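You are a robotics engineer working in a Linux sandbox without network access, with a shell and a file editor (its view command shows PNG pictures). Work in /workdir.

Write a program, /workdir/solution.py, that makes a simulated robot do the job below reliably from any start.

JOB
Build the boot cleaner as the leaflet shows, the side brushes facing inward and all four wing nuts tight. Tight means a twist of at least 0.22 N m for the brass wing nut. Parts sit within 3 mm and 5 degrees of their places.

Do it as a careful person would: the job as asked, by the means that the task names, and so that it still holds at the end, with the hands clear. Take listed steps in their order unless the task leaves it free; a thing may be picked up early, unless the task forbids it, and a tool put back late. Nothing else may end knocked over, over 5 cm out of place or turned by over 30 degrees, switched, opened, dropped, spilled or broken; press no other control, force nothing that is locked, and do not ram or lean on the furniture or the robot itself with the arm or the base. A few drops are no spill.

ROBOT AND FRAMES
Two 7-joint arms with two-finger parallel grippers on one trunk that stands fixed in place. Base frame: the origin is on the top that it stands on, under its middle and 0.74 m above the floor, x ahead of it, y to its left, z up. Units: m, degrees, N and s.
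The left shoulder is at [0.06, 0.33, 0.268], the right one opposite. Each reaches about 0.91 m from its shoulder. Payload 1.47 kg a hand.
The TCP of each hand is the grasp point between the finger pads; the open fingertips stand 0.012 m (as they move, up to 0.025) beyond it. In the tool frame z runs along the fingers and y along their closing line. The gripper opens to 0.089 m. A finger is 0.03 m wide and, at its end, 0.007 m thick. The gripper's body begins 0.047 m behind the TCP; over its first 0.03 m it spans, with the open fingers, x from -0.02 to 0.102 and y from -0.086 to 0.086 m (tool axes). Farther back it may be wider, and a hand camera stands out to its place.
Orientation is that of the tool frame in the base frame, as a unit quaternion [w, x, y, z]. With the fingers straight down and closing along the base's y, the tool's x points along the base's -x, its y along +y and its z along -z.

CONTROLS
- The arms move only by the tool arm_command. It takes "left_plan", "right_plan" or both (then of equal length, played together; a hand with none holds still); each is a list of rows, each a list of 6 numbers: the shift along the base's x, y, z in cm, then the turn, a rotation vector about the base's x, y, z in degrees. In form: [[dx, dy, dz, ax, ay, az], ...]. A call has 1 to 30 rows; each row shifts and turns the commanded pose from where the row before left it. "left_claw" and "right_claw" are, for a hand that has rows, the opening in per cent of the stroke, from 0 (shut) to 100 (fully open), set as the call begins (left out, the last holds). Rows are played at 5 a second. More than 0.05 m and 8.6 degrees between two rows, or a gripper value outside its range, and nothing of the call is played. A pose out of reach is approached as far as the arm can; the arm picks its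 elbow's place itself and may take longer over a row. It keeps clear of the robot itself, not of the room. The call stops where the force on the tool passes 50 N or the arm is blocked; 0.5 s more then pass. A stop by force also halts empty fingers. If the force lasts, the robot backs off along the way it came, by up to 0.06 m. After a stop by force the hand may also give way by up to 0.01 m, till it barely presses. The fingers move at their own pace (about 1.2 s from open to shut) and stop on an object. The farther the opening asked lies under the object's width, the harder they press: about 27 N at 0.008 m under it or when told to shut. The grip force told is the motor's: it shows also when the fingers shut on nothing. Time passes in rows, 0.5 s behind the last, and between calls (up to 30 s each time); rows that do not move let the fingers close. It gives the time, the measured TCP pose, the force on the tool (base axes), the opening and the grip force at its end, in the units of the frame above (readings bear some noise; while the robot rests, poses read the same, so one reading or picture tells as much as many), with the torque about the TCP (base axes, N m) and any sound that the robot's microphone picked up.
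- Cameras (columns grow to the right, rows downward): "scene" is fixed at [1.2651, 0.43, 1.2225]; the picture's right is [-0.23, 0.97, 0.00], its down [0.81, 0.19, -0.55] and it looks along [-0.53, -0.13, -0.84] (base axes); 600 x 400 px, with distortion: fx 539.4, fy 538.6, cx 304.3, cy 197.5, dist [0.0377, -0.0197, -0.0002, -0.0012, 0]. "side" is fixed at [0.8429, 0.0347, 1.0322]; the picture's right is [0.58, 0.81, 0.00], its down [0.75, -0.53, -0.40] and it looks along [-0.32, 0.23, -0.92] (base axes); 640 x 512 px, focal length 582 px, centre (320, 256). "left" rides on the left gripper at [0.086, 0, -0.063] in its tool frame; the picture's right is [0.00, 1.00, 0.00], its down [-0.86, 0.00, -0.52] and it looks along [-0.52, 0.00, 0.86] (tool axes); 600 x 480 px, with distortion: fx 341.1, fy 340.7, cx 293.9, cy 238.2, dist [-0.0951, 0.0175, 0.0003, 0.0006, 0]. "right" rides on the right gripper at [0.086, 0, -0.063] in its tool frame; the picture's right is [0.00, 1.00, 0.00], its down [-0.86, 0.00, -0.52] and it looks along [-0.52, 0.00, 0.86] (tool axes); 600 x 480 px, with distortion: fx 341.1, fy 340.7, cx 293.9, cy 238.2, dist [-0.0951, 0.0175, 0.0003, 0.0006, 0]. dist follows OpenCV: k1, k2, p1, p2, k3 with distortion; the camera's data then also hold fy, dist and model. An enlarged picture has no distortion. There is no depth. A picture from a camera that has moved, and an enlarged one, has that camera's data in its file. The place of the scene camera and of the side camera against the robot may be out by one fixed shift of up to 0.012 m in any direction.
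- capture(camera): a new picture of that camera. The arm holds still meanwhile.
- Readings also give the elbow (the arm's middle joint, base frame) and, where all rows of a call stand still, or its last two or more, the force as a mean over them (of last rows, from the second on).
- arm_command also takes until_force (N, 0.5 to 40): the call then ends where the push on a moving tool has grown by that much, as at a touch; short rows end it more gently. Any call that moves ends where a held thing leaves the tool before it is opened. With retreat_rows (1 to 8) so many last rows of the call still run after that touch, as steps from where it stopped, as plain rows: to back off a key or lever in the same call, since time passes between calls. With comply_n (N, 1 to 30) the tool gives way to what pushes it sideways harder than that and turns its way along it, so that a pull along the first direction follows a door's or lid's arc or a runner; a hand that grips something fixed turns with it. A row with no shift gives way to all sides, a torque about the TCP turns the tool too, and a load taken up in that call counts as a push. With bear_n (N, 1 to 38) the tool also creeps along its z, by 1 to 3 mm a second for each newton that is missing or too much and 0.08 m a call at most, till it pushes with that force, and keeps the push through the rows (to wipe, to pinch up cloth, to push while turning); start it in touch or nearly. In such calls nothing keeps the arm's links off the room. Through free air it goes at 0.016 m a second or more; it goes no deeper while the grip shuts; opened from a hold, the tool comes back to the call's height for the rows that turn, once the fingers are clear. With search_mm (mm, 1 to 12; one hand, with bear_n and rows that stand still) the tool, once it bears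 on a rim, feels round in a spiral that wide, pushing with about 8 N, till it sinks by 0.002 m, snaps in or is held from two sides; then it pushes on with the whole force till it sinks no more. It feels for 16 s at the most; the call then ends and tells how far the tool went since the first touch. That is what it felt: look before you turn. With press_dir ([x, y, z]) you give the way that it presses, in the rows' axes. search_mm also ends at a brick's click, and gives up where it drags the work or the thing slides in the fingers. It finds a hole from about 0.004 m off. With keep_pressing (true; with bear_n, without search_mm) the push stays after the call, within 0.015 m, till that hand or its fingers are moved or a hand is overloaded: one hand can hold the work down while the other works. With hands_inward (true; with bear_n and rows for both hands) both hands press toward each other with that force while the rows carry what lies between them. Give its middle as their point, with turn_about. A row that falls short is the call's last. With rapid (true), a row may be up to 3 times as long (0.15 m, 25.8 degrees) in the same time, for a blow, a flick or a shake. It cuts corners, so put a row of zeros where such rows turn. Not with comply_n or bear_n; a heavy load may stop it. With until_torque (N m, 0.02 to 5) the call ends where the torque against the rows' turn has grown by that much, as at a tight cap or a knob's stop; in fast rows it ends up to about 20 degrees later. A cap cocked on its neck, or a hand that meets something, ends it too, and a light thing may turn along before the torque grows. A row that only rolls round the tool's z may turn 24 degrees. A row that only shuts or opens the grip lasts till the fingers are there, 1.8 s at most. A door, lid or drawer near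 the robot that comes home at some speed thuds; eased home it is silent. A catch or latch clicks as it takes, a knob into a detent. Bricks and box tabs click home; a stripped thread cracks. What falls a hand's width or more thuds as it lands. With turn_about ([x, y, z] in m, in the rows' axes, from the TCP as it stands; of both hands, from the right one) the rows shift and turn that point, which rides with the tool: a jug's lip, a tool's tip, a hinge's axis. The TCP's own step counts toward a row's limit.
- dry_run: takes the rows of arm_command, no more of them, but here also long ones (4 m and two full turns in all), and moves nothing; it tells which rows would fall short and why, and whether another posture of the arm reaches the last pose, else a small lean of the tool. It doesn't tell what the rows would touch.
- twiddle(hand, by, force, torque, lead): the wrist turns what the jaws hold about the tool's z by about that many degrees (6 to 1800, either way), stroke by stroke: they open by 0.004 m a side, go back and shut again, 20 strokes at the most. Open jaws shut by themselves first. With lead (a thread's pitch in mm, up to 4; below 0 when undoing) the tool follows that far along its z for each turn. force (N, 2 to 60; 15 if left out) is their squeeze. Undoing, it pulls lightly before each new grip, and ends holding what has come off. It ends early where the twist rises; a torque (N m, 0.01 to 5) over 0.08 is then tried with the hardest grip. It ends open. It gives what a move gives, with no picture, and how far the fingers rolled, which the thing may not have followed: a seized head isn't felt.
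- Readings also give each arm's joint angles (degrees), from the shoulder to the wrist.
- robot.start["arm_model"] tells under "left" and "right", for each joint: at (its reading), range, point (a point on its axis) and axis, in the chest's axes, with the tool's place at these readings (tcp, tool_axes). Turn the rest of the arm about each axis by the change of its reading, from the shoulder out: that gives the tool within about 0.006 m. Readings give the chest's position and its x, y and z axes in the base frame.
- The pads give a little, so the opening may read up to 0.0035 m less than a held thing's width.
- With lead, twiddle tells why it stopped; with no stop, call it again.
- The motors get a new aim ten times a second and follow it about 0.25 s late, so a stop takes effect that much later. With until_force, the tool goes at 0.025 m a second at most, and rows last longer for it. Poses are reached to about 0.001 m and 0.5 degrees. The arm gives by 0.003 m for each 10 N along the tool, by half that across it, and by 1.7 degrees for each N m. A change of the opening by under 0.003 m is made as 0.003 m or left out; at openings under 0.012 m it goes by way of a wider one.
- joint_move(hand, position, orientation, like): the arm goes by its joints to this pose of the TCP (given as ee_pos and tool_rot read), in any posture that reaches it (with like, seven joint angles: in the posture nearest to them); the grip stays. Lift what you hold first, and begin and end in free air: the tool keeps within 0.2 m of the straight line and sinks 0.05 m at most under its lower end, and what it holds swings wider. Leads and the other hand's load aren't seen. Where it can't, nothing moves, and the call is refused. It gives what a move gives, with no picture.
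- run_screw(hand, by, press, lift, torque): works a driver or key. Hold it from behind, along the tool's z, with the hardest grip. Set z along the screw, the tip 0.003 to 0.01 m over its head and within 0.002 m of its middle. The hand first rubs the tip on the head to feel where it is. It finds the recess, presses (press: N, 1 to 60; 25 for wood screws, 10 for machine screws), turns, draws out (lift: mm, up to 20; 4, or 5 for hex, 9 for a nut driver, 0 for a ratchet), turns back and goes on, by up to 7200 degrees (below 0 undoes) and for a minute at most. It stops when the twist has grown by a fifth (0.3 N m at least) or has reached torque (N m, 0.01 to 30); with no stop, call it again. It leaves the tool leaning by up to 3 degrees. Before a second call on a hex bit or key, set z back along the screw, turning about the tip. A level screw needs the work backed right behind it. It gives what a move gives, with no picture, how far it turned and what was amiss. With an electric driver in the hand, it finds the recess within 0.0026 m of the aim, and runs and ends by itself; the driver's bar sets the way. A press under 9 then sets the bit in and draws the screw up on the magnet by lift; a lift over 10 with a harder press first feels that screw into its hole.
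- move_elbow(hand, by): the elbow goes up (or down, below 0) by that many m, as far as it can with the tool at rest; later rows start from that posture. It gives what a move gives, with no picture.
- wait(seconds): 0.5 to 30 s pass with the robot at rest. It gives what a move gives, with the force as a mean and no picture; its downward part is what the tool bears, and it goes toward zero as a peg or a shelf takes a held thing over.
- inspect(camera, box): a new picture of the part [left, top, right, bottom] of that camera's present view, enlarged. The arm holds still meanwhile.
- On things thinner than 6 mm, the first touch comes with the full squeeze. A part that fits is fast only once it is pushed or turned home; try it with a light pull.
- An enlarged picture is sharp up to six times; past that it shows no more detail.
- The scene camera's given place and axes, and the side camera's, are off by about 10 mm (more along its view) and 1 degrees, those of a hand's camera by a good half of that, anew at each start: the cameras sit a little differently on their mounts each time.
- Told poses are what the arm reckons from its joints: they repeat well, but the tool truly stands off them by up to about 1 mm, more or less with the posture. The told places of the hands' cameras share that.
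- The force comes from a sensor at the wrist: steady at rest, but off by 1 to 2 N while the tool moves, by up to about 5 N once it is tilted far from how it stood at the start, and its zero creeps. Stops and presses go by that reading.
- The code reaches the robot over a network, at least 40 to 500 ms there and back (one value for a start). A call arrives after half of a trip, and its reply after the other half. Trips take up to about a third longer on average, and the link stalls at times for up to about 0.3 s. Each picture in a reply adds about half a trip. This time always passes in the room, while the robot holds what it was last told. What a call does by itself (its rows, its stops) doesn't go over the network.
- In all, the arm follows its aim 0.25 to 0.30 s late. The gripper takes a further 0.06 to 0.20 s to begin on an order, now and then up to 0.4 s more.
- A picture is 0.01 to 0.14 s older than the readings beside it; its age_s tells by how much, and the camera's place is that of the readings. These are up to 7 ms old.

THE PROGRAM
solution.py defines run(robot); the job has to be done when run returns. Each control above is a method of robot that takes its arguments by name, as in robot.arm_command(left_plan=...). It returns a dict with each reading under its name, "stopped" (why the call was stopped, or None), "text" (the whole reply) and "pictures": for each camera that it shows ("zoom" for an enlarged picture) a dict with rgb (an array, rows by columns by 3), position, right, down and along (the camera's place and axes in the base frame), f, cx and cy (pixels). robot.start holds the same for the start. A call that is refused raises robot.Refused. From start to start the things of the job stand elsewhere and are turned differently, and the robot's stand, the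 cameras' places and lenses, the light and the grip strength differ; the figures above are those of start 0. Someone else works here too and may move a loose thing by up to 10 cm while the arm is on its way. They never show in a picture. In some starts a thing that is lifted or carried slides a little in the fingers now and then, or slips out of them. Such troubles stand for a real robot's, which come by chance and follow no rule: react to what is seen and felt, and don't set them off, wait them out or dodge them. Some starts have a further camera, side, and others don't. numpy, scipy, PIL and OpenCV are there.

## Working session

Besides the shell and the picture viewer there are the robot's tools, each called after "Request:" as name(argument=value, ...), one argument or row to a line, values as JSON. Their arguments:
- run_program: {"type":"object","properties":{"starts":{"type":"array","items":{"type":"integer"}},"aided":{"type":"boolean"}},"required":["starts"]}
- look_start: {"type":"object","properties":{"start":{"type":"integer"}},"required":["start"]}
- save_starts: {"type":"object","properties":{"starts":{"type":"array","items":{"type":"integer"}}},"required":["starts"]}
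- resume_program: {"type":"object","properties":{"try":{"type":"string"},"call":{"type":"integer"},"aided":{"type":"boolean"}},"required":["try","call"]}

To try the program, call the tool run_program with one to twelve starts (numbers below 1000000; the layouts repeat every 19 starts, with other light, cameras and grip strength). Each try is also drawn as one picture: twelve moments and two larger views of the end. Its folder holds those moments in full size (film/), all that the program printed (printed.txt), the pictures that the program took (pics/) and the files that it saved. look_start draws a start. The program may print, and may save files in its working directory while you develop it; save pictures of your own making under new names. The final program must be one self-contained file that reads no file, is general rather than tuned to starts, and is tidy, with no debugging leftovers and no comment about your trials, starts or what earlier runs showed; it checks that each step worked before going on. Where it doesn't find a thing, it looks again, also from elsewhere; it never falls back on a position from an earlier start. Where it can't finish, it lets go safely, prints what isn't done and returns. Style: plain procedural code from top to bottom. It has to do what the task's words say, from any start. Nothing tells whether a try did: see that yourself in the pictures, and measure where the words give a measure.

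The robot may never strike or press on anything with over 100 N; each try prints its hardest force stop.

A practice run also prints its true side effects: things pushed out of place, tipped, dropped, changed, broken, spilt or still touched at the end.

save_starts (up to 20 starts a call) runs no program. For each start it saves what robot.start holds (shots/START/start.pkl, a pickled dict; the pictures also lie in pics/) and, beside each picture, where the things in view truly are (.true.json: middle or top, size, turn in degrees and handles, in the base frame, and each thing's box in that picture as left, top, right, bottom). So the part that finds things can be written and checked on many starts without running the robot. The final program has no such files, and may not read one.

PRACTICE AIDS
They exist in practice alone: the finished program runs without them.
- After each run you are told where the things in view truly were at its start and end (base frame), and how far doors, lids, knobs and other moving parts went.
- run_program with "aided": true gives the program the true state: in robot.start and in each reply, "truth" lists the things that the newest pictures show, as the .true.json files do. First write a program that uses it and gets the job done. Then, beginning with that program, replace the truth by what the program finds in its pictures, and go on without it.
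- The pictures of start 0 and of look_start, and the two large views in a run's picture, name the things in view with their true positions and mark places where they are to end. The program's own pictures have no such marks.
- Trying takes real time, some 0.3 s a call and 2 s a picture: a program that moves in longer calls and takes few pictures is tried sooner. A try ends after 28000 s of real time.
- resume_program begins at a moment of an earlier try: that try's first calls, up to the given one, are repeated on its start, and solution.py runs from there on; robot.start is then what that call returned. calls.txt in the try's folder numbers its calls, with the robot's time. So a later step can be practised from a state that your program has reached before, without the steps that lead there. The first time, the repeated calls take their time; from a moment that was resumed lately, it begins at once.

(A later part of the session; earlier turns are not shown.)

View /workdir/tmp/m198_1.png

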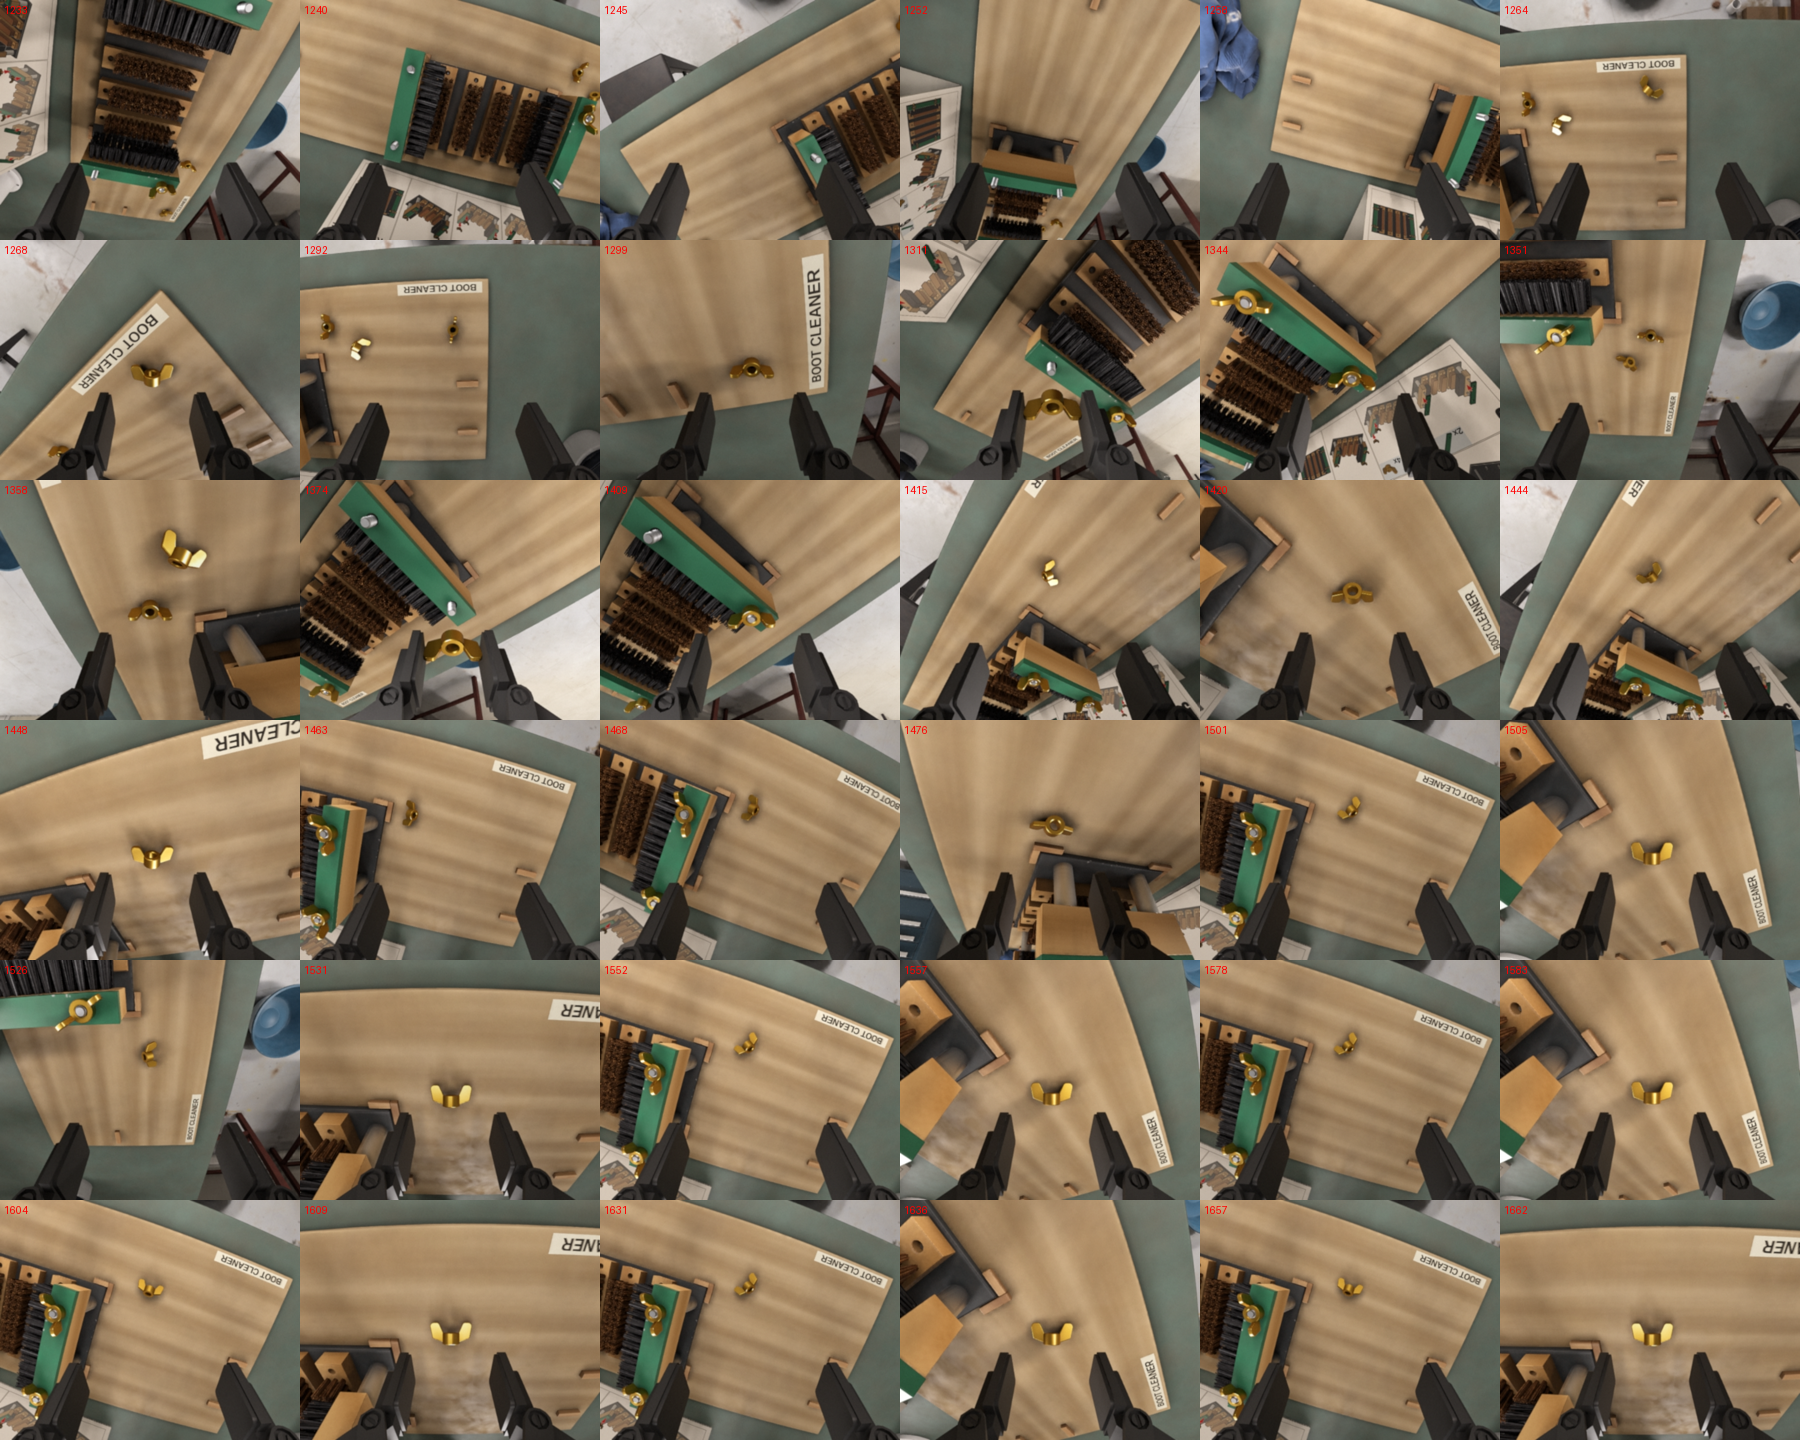

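View /workdir/tmp/m198_2.png

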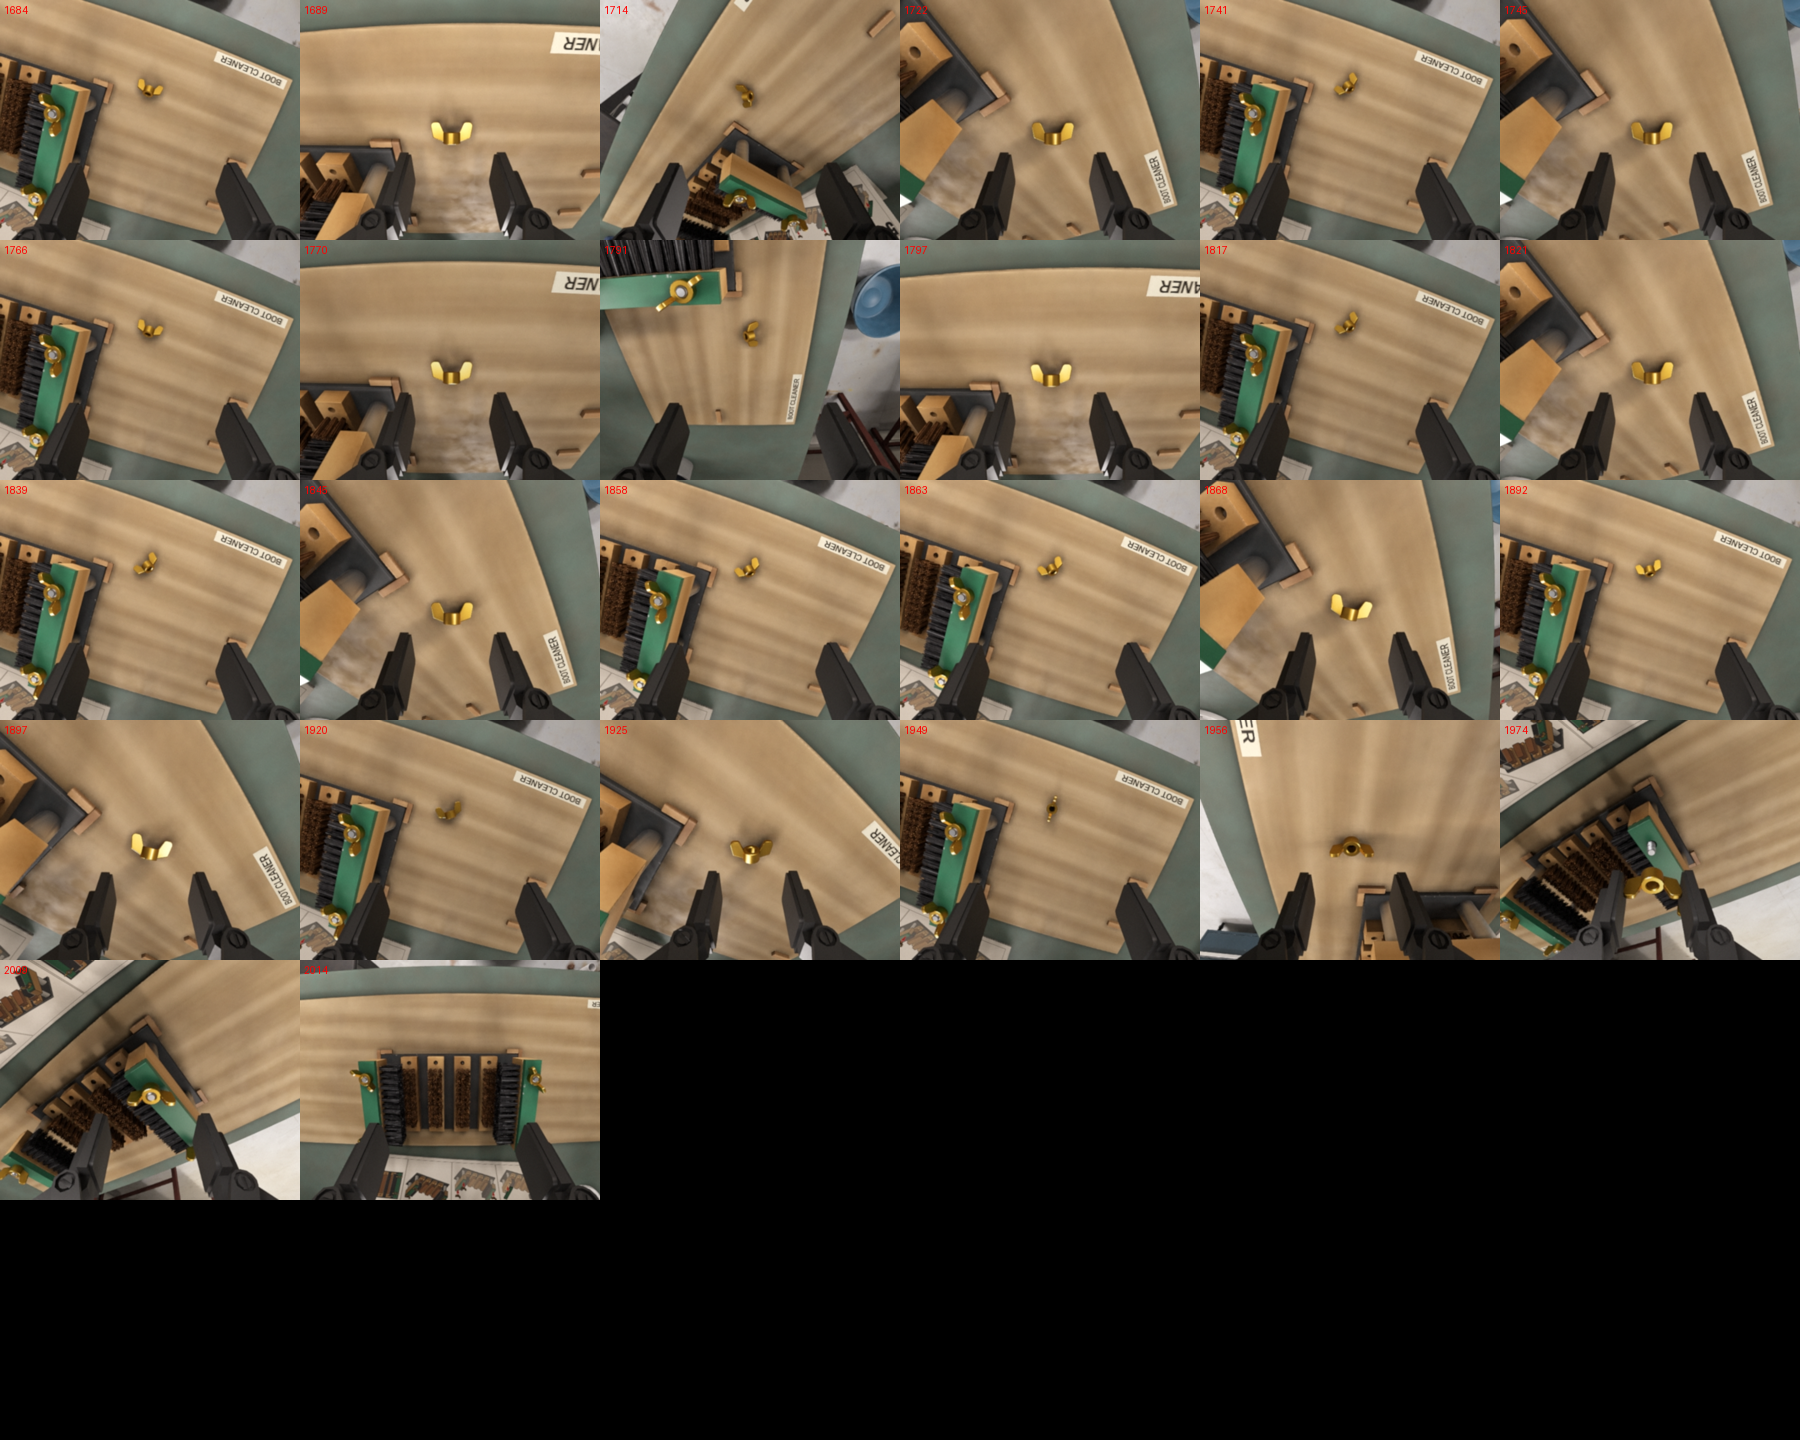

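```bash
cd /workdir && cat dev/resume.py dev/show.py dev/tools.py dev/base.py | head -200; cat src/b_model.py
```

```text
"""resume.py RUNGLOB BODY : dev build whose run() restores S from the hook log that matches the resumed moment, then runs BODY"""
import sys,os,glob,pickle
os.system('/workdir/dev/build.sh >/dev/null')
T=[]
for f in glob.glob(f'/workdir/runs/{sys.argv[1]}/log.pkl'):
    times={int(l.split()[0]):float(l.split()[1]) for l in open(f[:-7]+'calls.txt') if l[0].isdigit()}
    L=pickle.load(open(f,'rb'))
    for e in L:
        s=dict(e['S'])
        if s.get('wood') is None: s.update({k:L[-1]['S'][k] for k in('mount','wood','plate')})
        T.append((times[e['n']],e['tool'][:3,3],s,e['n']))
st=pickle.load(open('/workdir/shots/0/start.pkl','rb'))
blob=pickle.dumps(([(t,p,s,n) for t,p,s,n in T if len(sys.argv)<4 or n in map(int,sys.argv[3].split(','))],st['arm_model']))
import base64,zlib
open('/workdir/solution.py','a').write(f'''
import base64,zlib
def _run(robot):
    T,am=_pk.loads(zlib.decompress(base64.b64decode({base64.b64encode(zlib.compress(blob))!r})))
    r=robot.start
    t,p,s,n=min(T,key=lambda x:abs(x[0]-r['time_s'])+1e3*np.linalg.norm(x[1]-r['left_ee_pos']))
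    arm={{k:np.array(v,float) for k,v in am['left'].items()}}; chest=frame(r['chest position'],np.array(r['chest axes']).T)
    S.update(s); S.update(robot=robot,reply=r,arm=arm,chest=chest,shoulder=apply(chest,arm['point'][0]),doubts=[],misses=[],searches=-1); _L['n']=n; map_heights()
    {sys.argv[2]}
''')
"""show.py RUNGLOB [pattern|-] [nmin nmax] : compact view of dev.txt"""
import sys,re,glob
pat=sys.argv[2] if len(sys.argv)>2 and sys.argv[2]!='-' else None
if pat=='bad': pat='STOP|MISSED|NOGRIP|FAILED|EMPTY|search|NONE|hook|REFUSED|False$|Error'
lo,hi=(int(sys.argv[3]),int(sys.argv[4])) if len(sys.argv)>4 else (0,1e9)
W=int(sys.argv[5]) if len(sys.argv)>5 else 150
for f in sorted(glob.glob(f'/workdir/runs/{sys.argv[1]}/dev.txt'),key=lambda f:(f.split('/')[-2][:3],int(re.findall(r'start(\d+)',f)[0]))):
    print('==',f.split('/')[-2]); prev=''
    for l in open(f):
        l=l.rstrip(); m=re.match(r'\[(\d+) ',l)
        if not m: print(l); continue
        p,prev=prev,l
        if 'EMPTY' in l and not re.search(r'\] (offer|run_down)',p):
            c=re.search(r'cl \[ *(-?[\d.]+)',l)
            if float(c.group(1))<20: continue
        if not lo<=int(m.group(1))<=hi or pat and not re.search(pat,l): continue
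        l=re.sub(r'STOP stopped in row \d+ \(left hand\): ','STOP ',l); l=l.replace('; the commanded pose is now the measured one','').replace("'",'')
        l=re.sub(r'\[ +','[',re.sub(r' +',' ',l)); l=re.sub(r'\.(?=[ \]])','',l)
        print(l[:W])
import json,cv2,numpy as np,glob,pickle
from scipy.spatial.transform import Rotation as Rot
from scipy.optimize import least_squares
from scipy import ndimage
def rotv(v): return Rot.from_rotvec(v).as_matrix()
def load(f):
    d=json.load(open(f[:-4]+'.json')); d={k:(np.array(v,float) if isinstance(v,list) else v) for k,v in d.items()}
    d['rgb']=cv2.imread(f)[:,:,::-1].copy(); d['name']=f.split('/')[-1]; return d
def campose(pic,m):
    R=np.column_stack([pic['right'],pic['down'],pic['along']]); u,_,vt=np.linalg.svd(R); R=u@vt
    return pic['position']+R@m[:3],R@rotv(m[3:])
def proj(pic,m,P):
    c,R=campose(pic,m); X=(P-c)@R; x=X[...,:2]/X[...,2:]
    if 'dist' in pic:
        k=pic['dist']; r2=(x*x).sum(-1,keepdims=True); a,b=x[...,:1],x[...,1:]
        x=x*(1+k[0]*r2+k[1]*r2*r2)+np.concatenate([2*k[2]*a*b+k[3]*(r2+2*a*a),k[2]*(r2+2*b*b)+2*k[3]*a*b],-1)
    return x*[pic['f'],pic.get('fy',pic['f'])]+[pic['cx'],pic['cy']]
def ray(pic,m,px):
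    c,R=campose(pic,m); px=np.atleast_2d(np.array(px,float))
    K=np.array([[pic['f'],0,pic['cx']],[0,pic.get('fy',pic['f']),pic['cy']],[0,0,1]])
    x=cv2.undistortPoints(px[:,None],K,pic.get('dist',np.zeros(5)))[:,0]
    return c,np.c_[x,np.ones(len(x))]@R.T
def onplane(pic,m,px,z):
    c,d=ray(pic,m,px); return c+d*((z-c[2])/d[:,2:])
def seg(a,b,n):
    a,b=np.array(a,float),np.array(b,float); t=(np.arange(n)[:,None]+.5)/n
    return np.c_[a+t*(b-a),np.tile((b-a)/np.linalg.norm(b-a),(n,1))]
def circ(c,r,n):
    t=np.arange(n)*2*np.pi/n; z=0*t
    return np.c_[c[0]+r*np.cos(t),c[1]+r*np.sin(t),c[2]+z,-np.sin(t),np.cos(t),z]
def limbs(c,r,z0,z1,eye,n):
    d=eye[:2]-c[:2]; L=np.hypot(*d); a=np.arctan2(d[1],d[0]); b=np.arccos(min(r/L,1))
    return np.vstack([seg([c[0]+r*np.cos(a+s*b),c[1]+r*np.sin(a+s*b),z0],[c[0]+r*np.cos(a+s*b),c[1]+r*np.sin(a+s*b),z1],n) for s in(1,-1)])
def search(img,p,n,rng):
    s=np.arange(-rng-1,rng+1.01,0.5); q=p[:,None]+n[:,None]*s[None,:,None]; t=n[:,::-1]*[1,-1]
    prof=sum(cv2.remap(img,(q[...,0]+k*t[:,:1]).astype('f4'),(q[...,1]+k*t[:,1:]).astype('f4'),cv2.INTER_LINEAR,borderMode=cv2.BORDER_REPLICATE) for k in(-1,0,1))/3
    g=np.linalg.norm(prof[:,2:]-prof[:,:-2],axis=2); s=s[1:-1]
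    i=(g*np.exp(-.5*(s/rng)**2))[:,1:-1].argmax(1)+1; k=np.arange(len(p))
    a,b,c=g[k,i-1],g[k,i],g[k,i+1]; off=s[i]+0.5*np.clip(0.5*(a-c)/np.minimum(a-2*b+c,-1e-6),-1,1)
    ok=(b>=a)&(b>=c)&(b>4)&(p[:,0]>3)&(p[:,1]>3)&(p[:,0]<img.shape[1]-4)&(p[:,1]<img.shape[0]-4)
    return p+n*off[:,None],ok
def fit(pics,model,x,ranges,prior=None,scale=1e-3):
    """model(x,i,pic)->(mount, edges Nx6 world); ranges in mm"""
    for rg in ranges:
        obs=[]
        for i,pic in enumerate(pics):
            m,E=model(x,i,pic); p=proj(pic,m,E[:,:3]); t=proj(pic,m,E[:,:3]+1e-4*E[:,3:])-p; t/=np.linalg.norm(t,axis=1)[:,None]; n=t[:,::-1]*[1,-1]
            sc=pic['f']/np.median(np.linalg.norm(E[:,:3]-pic['position'],axis=1))*1e-3
            if 'f32' not in pic: pic['f32']=cv2.GaussianBlur(pic['rgb'].astype('f4'),(0,0),0.8)
            q,ok=search(pic['f32'],p,n,max(1.5,rg*sc)); obs.append((q,n,ok,sc))
        def res(x):
            out=[]
            for i,(pic,(q,n,ok,sc)) in enumerate(zip(pics,obs)):
                m,E=model(x,i,pic); out.append((((proj(pic,m,E[:,:3])-q)*n).sum(1)/sc)[ok])
            if prior: out.append(prior(x))
            return np.concatenate(out)
        r=least_squares(res,x,loss='cauchy',f_scale=max(0.15,rg/4),x_scale=scale,max_nfev=15); x=r.x
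        print(rg,len(r.fun),np.median(abs(r.fun)).round(3),(abs(r.fun)<0.3).mean().round(2))
    return x
def draw(pics,model,x,out,n=3):
    ims=[]
    for i,pic in enumerate(pics):
        m,E=model(x,i,pic); im=pic['rgb'][:,:,::-1].copy()
        for p in proj(pic,m,E[:,:3]):
            if abs(p).max()<2000: cv2.circle(im,(int(p[0]*16),int(p[1]*16)),12,(0,0,255),-1,cv2.LINE_AA,4)
        ims.append(cv2.resize(im,(600,480)))
    while len(ims)%n: ims.append(0*ims[0])
    cv2.imwrite(out,np.vstack([np.hstack(ims[i:i+n]) for i in range(0,len(ims),n)]))
import numpy as np, cv2, pickle, time
from scipy.spatial.transform import Rotation as Rot
from scipy.optimize import least_squares
S={}
UP=np.array([0,0,1.])
def rotv(v): return cv2.Rodrigues(np.array(v,float))[0]
def vec_of(R): return Rot.from_matrix(R).as_rotvec()
def quat_mat(q): return Rot.from_quat([q[1],q[2],q[3],q[0]]).as_matrix()
def down(yaw,tilt=0.0):
    a=np.radians(yaw); x=np.array([np.cos(a),np.sin(a),0]); y=np.cross(-UP,x)
    return np.column_stack([x,y,-UP])@rotv([0,np.radians(tilt),0])
def split(R):
    ax=np.cross(-UP,R[:,2]); s=np.linalg.norm(ax); sw=ax/max(s,1e-9)*np.arctan2(s,-R[2,2])
    x=rotv(-sw)@R[:,0]; return sw,np.degrees(np.arctan2(x[1],x[0]))
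def wrap(a): return (a+180)%360-180
def fk(q,h='left'):
    m=S['robot'].start['arm_model'][h] if 'model' not in S else S['model'][h]
    R=np.eye(3); t=np.array(S['r']['chest position']); pts=[]; axs=[]
    for p,a,d in zip(np.array(m['point']),np.array(m['axis']),np.radians(q-np.array(m['at']))):
        pts.append(R@p+t); axs.append(R@a); Q=rotv(a/np.linalg.norm(a)*d); t=t+R@(p-Q@p); R=R@Q
    p=R@m['tcp']+t; pts=np.array(pts); axs=np.array(axs)
    return p,R@np.array(m['tool_axes']).T,np.vstack([np.cross(axs,p-pts).T,axs.T]),pts
def note(r):
    if 'left_ee_pos' in r: S['r']=r
    return r
def pose(h='left'): return np.array(S['r'][h+'_ee_pos']),quat_mat(S['r'][h+'_tool_rot'])
def az(p,h='left'): return np.degrees(np.arctan2(p[1]-(0.33 if h=='left' else -0.33),p[0]-0.06))
def go(p,R,h='left',claw=None,step=0.045,turn=8.3,**kw):
    p0,R0=S.get(h) or pose(h); p=np.array(p,float)
    s0,y0=split(R0); s1,y1=split(R)
    q7=S['r'][h+'_joint angles'][6]
    y0=az(p0,h)+q7+wrap(y0-az(p0,h)-q7) if h=='left' else y0
    y1=az(p,h)+wrap(y1-az(p,h)) if h=='left' else y0+wrap(y1-y0)
    n=max(1,int(np.ceil(max(np.linalg.norm(p-p0)/step,(abs(y1-y0)+np.degrees(np.linalg.norm(s1-s0)))/turn))))
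    rows=[]; Rp=R0
    for k in range(1,n+1):
        Rk=rotv(s0+(s1-s0)*k/n)@down(y0+(y1-y0)*k/n)
        rows.append([float(v) for v in np.r_[(p-p0)*100/n,np.degrees(vec_of(Rk@Rp.T))]]); Rp=Rk
    S[h]=(p,R)
    for k in range(0,n,30):
        a={h+'_plan':rows[k:k+30]}
        if claw is not None: a[h+'_claw']=float(claw)
        r=note(S['robot'].arm_command(**a,**kw))
        if r['stopped']: print('stopped',r['stopped']); S[h]=pose(h); break
    return r
def show(t):
    r=S['r']; p,R=pose(); print(t,r['time_s'],p,r['left_joint angles'],'F',r['left_ft_force'],'M',r['left_moment'],r['left_opening'],r['left_gripper_force'])
def proj0(pic,P):
    d=P-pic['position']; x=np.array([d@pic['right'],d@pic['down'],d@pic['along']]); x=x[:2]/x[2]; r2=x@x
    if 'dist' in pic: x=x*(1+pic['dist'][0]*r2+pic['dist'][1]*r2*r2)
    return x*pic['f']+[pic['cx'],pic['cy']]
def zoom(cam,pic,P,b):
    H,W=pic['rgb'].shape[:2]; c=np.clip(proj0(pic,np.array(P)),[b,b*H/W],[W-b,H-b*H/W])
    return S['robot'].inspect(camera=cam,box=[float(v) for v in(c[0]-b,c[1]-b*H/W,c[0]+b,c[1]+b*H/W)])
def B(u,v,z): 
    a=np.radians(45.1); return np.array([0.5313+u*np.cos(a)-v*np.sin(a),0.3472+u*np.sin(a)+v*np.cos(a),z])
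def tip(w): return 0.012+np.sqrt(0.055**2-(0.035465-(0.0888-w)/2)**2)-0.042039
def pct(w): return float(np.clip(w/0.0888*100,0,100))
def grip(w):
    return note(S['robot'].arm_command(left_plan=[[0]*6],left_claw=pct(w)))
def elbow():
    t=S['r']['time_s']
    try: r=note(S['robot'].move_elbow(hand='left',by=0.2)); print('  elbow',round(r['time_s']-t,1),r['stopped'],r['left_joint angles'],(pose()[0]-S['left'][0]).round(4), [l for l in r['text'].split('\n') if ':' not in l])
    except S['robot'].Refused as e: print('  elbow refused',e)
def extra(r): 
    for l in r['text'].split('\n'):
        if not l.startswith(('left_','right_','time_s','chest','left joints','right joints')): print('   >',l[:300])
def snap(): return S['robot'].capture(camera='left')['pictures']['left']
def settle(p,R,n=3):
    log=[]
    for i in range(n+1):
        e=p-pose()[0]; log.append((e*1e3).round(1).tolist())
        if np.linalg.norm(e[:2])<0.0004 or i==n: break
        go(S['left'][0]+e*[0.7,0.7,0],R)
    print('   settle',log)
def pick(P,R,w,wo,zsafe=0.17):
    p0,R0=S['left']; go([p0[0],p0[1],max(p0[2],zsafe)],R0)
    p=np.array(P)-R[:,2]*tip(w)
    go([p[0],p[1],zsafe],R,claw=pct(wo)); elbow(); go(p+[0,0,0.05],R); snap()
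    r=go(p,R,until_force=6); show('at'); extra(r); r=grip(w-0.009); show('grip'); extra(r)
    r=go(p+[0,0,0.05],R,step=0.008); show('lifted'); extra(r); snap()
    r=go([p[0],p[1],zsafe+0.02],R)
def put(P,R,w,wo,h,zsafe=0.19):
    p=np.array(P)-R[:,2]*tip(w)
    go([p[0],p[1],zsafe],R); elbow(); go(p+[0,0,h+0.004],R); settle(p,R); show('above'); snap()
    for k in range(3):
        q=S['left'][0]; r=go([q[0],q[1],p[2]-0.004],R,until_force=10); show('down'); print('  rest',(pose()[0]-p).round(4))
        if pose()[0][2]-p[2]<0.002: break
    grip(wo); show('open'); p=S['left'][0]; r=go([p[0],p[1],zsafe],R); extra(r)


# ---------------------------------------------------------------- shapes (mm in, m out)

RING = np.array([toward(yaw) for yaw in range(0, 360, 15)])
BALL = np.vstack([RING * np.cos(angle) - UP * np.sin(angle) for angle in np.radians(range(0, 90, 20))])
CUBE = np.array(list(itertools.product((-1, 1), repeat=3)))
SPHERE = np.array([toward(137.508 * n) * np.sqrt(1 - z * z) + UP * z for n, z in enumerate(np.linspace(-1, 1, 700))])
COLOURS = ["wood", "brown", "black", "green", "brass", "steel"]


def solid(corners, colour):
    """A convex piece with points along its edges: place, direction, two face normals, crease."""
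    corners = np.array(corners, float) / 1000
    hull, edges = ConvexHull(corners), []
    for i, k in itertools.product(range(len(hull.simplices)), range(3)):
        j = hull.neighbors[i, k]
        one, other = hull.equations[[i, j], :3]
        if j > i and one @ other < 0.9999:
            a, b = corners[np.delete(hull.simplices[i], k)]
            length = np.linalg.norm(b - a)
            count = int(length / 0.003) + 1
            edges += [[*(a + (b - a) * (n + 0.5) / count), *((b - a) / length), *one, *other, one @ other < 0.7]
                      for n in range(count)]
    low, high = corners.min(0), corners.max(0)
    return {"corners": corners, "colour": colour, "edges": np.array(edges),
            "planes": np.unique(hull.equations.round(6), axis=0), "box": np.r_[high + low, high - low] / 2}


def block(xs, ys, zs, colour=None):
    return solid(list(itertools.product(xs, ys, zs)), colour)


def peg(x, y, profile, colour):
    return solid(np.vstack([RING * radius + [x, y, z] for radius, z in profile]), colour)


def skin_of(piece, area):
    """Points spread over a piece's faces, one to each area: place, normal, colour."""
    hull = ConvexHull(piece["corners"])
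    a, b, c = piece["corners"][hull.simplices].transpose(1, 0, 2)
    ends = np.cumsum(np.linalg.norm(np.cross(b - a, c - a), axis=1) / 2 / area)
    numbers = np.arange(0.5, ends[-1])
    faces = np.searchsorted(ends, numbers)
    s, t = np.outer([0.7549, 0.5698], numbers)[..., None] % 1
    s, t = np.where(s + t > 1, [1 - s, 1 - t], [s, t])
    return np.c_[a[faces] + s * (b - a)[faces] + t * (c - a)[faces], hull.equations[faces, :3],
                 np.full(len(faces), COLOURS.index(piece["colour"]))]


def shape(solids, mark="steel", holes=(), bore=5, rests=()):
    """A kind of part: its pieces, the colour it is known by, its holes and its other ways of lying."""
    edges = [piece["edges"] for piece in solids if piece["colour"] not in ("brown", "black")]
    area = sum(ConvexHull(piece["corners"]).area for piece in solids) / 500
    skin = np.vstack([skin_of(piece, area) for piece in solids])
    for x in holes:
        skin = skin[np.hypot(1000 * skin[:, 0] - x, 1000 * skin[:, 1]) > bore]
        edges += [np.c_[(RING * bore + [x, 0, z]) / 1000, np.cross(UP, RING), np.tile([0, 0, side] * 2 + [1], (24, 1))]
                  for z, side in ((0, -1), (1000 * solids[0]["corners"][:, 2].max(), 1))]
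    corners = np.vstack([piece["corners"] for piece in solids])
    return {"solids": solids, "mark": mark, "edges": np.vstack(edges), "skin": skin, "area": area, "corners": corners,
            "middle": (corners.min(0) + corners.max(0)) / 2, "rests": [(0, 0, 0), *rests]}


STROKE = 0.0888
BOARD_Z, PLATE_Z = 0.009, 0.017
PLATE_HALF = np.array([0.1358, 0.08])
BOARD = (-0.421, 0.421, -0.1955, 0.127)
STUDS = [(u, v) for u in (-118, 118) for v in (-50, 50)]
WING = [(8, 2.7), (17.8, 6.4), (20.2, 18), (19.4, 20.4), (16, 21.3), (13, 21), (8, 11.2)]

# Each part's frame lies at the middle of its underside, z up; its usual grip closes along y.
KINDS = {
    "sole brush": shape([block((-75, 75), (-15, 15), (0, 18), "wood"), block((-55, 55), (-13, 13), (18, 42), "brown")],
                        "brown", (-64, 64), 4, [(90, 0, 0), (180, 0, 0)]),
    "sleeve": shape([peg(0, 0, [(11, 0), (11, 50)], "steel")], "steel", (0,), 5, [(0, 90, 0)]),
    "side brush": shape([block((-75, 75), (-12, 12), (0, 40), "wood"), block((-68, 68), (12, 40), (5, 35), "black")],
                        "black", (-50, 50), 5, [(90, 0, 0), (-90, 0, 0)]),
    "top rail": shape([block((-75, 75), (-12, 12), (0, 9), "green")], "green", (-50, 50), 5, [(90, 0, 0)]),
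    "wing nut": shape([peg(0, 0, [(8.3, 0), (8.3, 11.2)], "brass")]
                      + [solid([[x, side * y, z] for x in (-2, 2) for y, z in WING], "brass") for side in (-1, 1)],
                      "brass", rests=[(0, 90, 0), (0, 123, 0)]),
    "plate": shape([block((-135.8, 135.8), (-80, 80), (-8, 0), "steel")]
                   + [peg(u, v, [(3.9, 0), (3.9, 111.2), (3, 112.2)], "steel") for u, v in STUDS]),
}

# Of the plate's edges only the studs and the stretches of its top rim between the jig's corners show well.
U, V, Z = np.abs(KINDS["plate"]["edges"][:, :3].T)
KINDS["plate"]["edges"] = KINDS["plate"]["edges"][(Z > 0.009) | ((Z < 1e-5) & ((U < 0.1) | (V < 0.042)))]

# What stands fixed round the plate, in its frame: the board, the jig, the pins, the rails' risers and a rag.
FURNITURE = ([block(1000 * np.array(BOARD[:2]), 1000 * np.array(BOARD[2:]), (-17, -8)),
              block((-145, 145), (-89, 89), (-8, 0)), block((450, 620), (-160, 130), (-17, 30))]
             + [block((u - 3, u + 3), (v - 3, v + 3), (0, 12)) for u in (-75, -25, 25, 75) for v in (-64, 64)]
             + [block((367 * side, 404 * side), (v - 5, v + 5), (-8, -1)) for side in (-1, 1) for v in (-30, 60)])

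LABEL = block((-417, -296), (-191, -173), (-8.1, -8), "steel")  # the white one on the board's corner

# point: where the pads take a part (mm); depth: how far below that the fingertips go; shifts: how far beside it
# they may go; turns: its symmetries; leans: at which it falls upright when let go, and past 80 onto its side;
# room: what a finger under it must then keep from the board; rises: how much shallower it may be taken when it lies;
# drop: how far it may slide home by itself; lead: how far it goes down its pins or studs; askew: by how much
# the closing pads may have to swivel it.
HANDLING = {
    "sole brush": {"point": (0, 0, 12), "depth": 7, "shifts": (0, 15, -15, 30, -30, 45, -45), "turns": (0, 180),
                   "leans": (0, 28, 34, 130, 140), "room": 0.002, "rises": (0, 10, 15, 18),
                   "drop": 0.005, "lead": 0.012, "askew": 0},
    "sleeve": {"point": (0, 0, 25), "depth": 13, "shifts": (0, 6, -6, 12, -12), "turns": range(0, 360, 15),
               "leans": (0, 6, 12), "room": 0, "rises": (0,), "drop": 0.031, "lead": 0.112, "askew": 90},
    "side brush": {"point": (0, 14, 20), "depth": 12, "shifts": (0, 15, -15, 30, -30, 45, -45), "turns": (0,),
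                   "leans": (0, 25, 33), "room": 0.002, "rises": (0, 8, 12, 18),
                   "drop": 0.005, "lead": 0.062, "askew": 0},
    "top rail": {"point": (0, 0, 6), "depth": 5.5, "shifts": (0, 12, -12, 24, -24, 36, -36, 66, -66), "turns": (0, 180),
                 "leans": (0, 40, 50), "room": -0.002, "rises": (0,), "drop": 0.005, "lead": 0.022, "askew": 45},
    "wing nut": {"point": (0, 0, 18), "depth": 9, "shifts": (0, 4, -4, 7, -7, 10, -10), "turns": (0,),
                 "leans": (0, 11, 22, 88), "room": 0, "rises": (0,), "drop": 0, "lead": 0.013, "askew": 90},
}
SMALL = ("sleeve", "wing nut")
REVERSIBLE = ("sleeve", "side brush", "top rail")

# The leaflet's steps: each part's seats on the plate as u, v, height (mm) and yaw.
STEPS = {
    "sole brush": [(u, 0, 0, 90) for u in (-25, 25, -75, 75)],
    "sleeve": [(u, v, 0, 0) for u, v in STUDS],
    "side brush": [(-118, 0, 50, -90), (118, 0, 50, 90)],
    "top rail": [(-118, 0, 90, 90), (118, 0, 90, 90)],
    "wing nut": [(u, v, 99, 0) for u, v in STUDS],
}


def tip_length(width):
    """How far the fingertips stand beyond the TCP at an opening."""
    return np.sqrt(0.055 ** 2 - (0.035465 - (STROKE - width) / 2) ** 2) - 0.030039


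def hand_boxes(width):
    """Boxes (middle, half size) round the fingers, the gripper's body and its camera."""
    y, tip, knuckles = 500 * width, 1000 * tip_length(width), 88 - 360 * (STROKE - width)
    spans = [((-15, 15), sorted((side * y, side * (y + thick))), (tip - back, tip - front))
             for side in (-1, 1) for thick, back, front in ((7, 16, 0), (13, 37, 16), (26, 52, 37), (42, 100, 52))]
    spans += [((-15, 15), (-knuckles, knuckles), (-80, -44)), ((-22, 22), (-50, 50), (-90, -58)),
              ((-40, 40), (-52, 52), (-200, -85)), ((-55, -20), (-22, 22), (-135, -82)),
              ((30, 95), (-12, 12), (-130, -75)), ((62, 110), (-24, 24), (-88, -40))]
    spans = np.array(spans) / 1000
    return np.c_[spans.mean(2), np.diff(spans)[..., 0] / 2]
```

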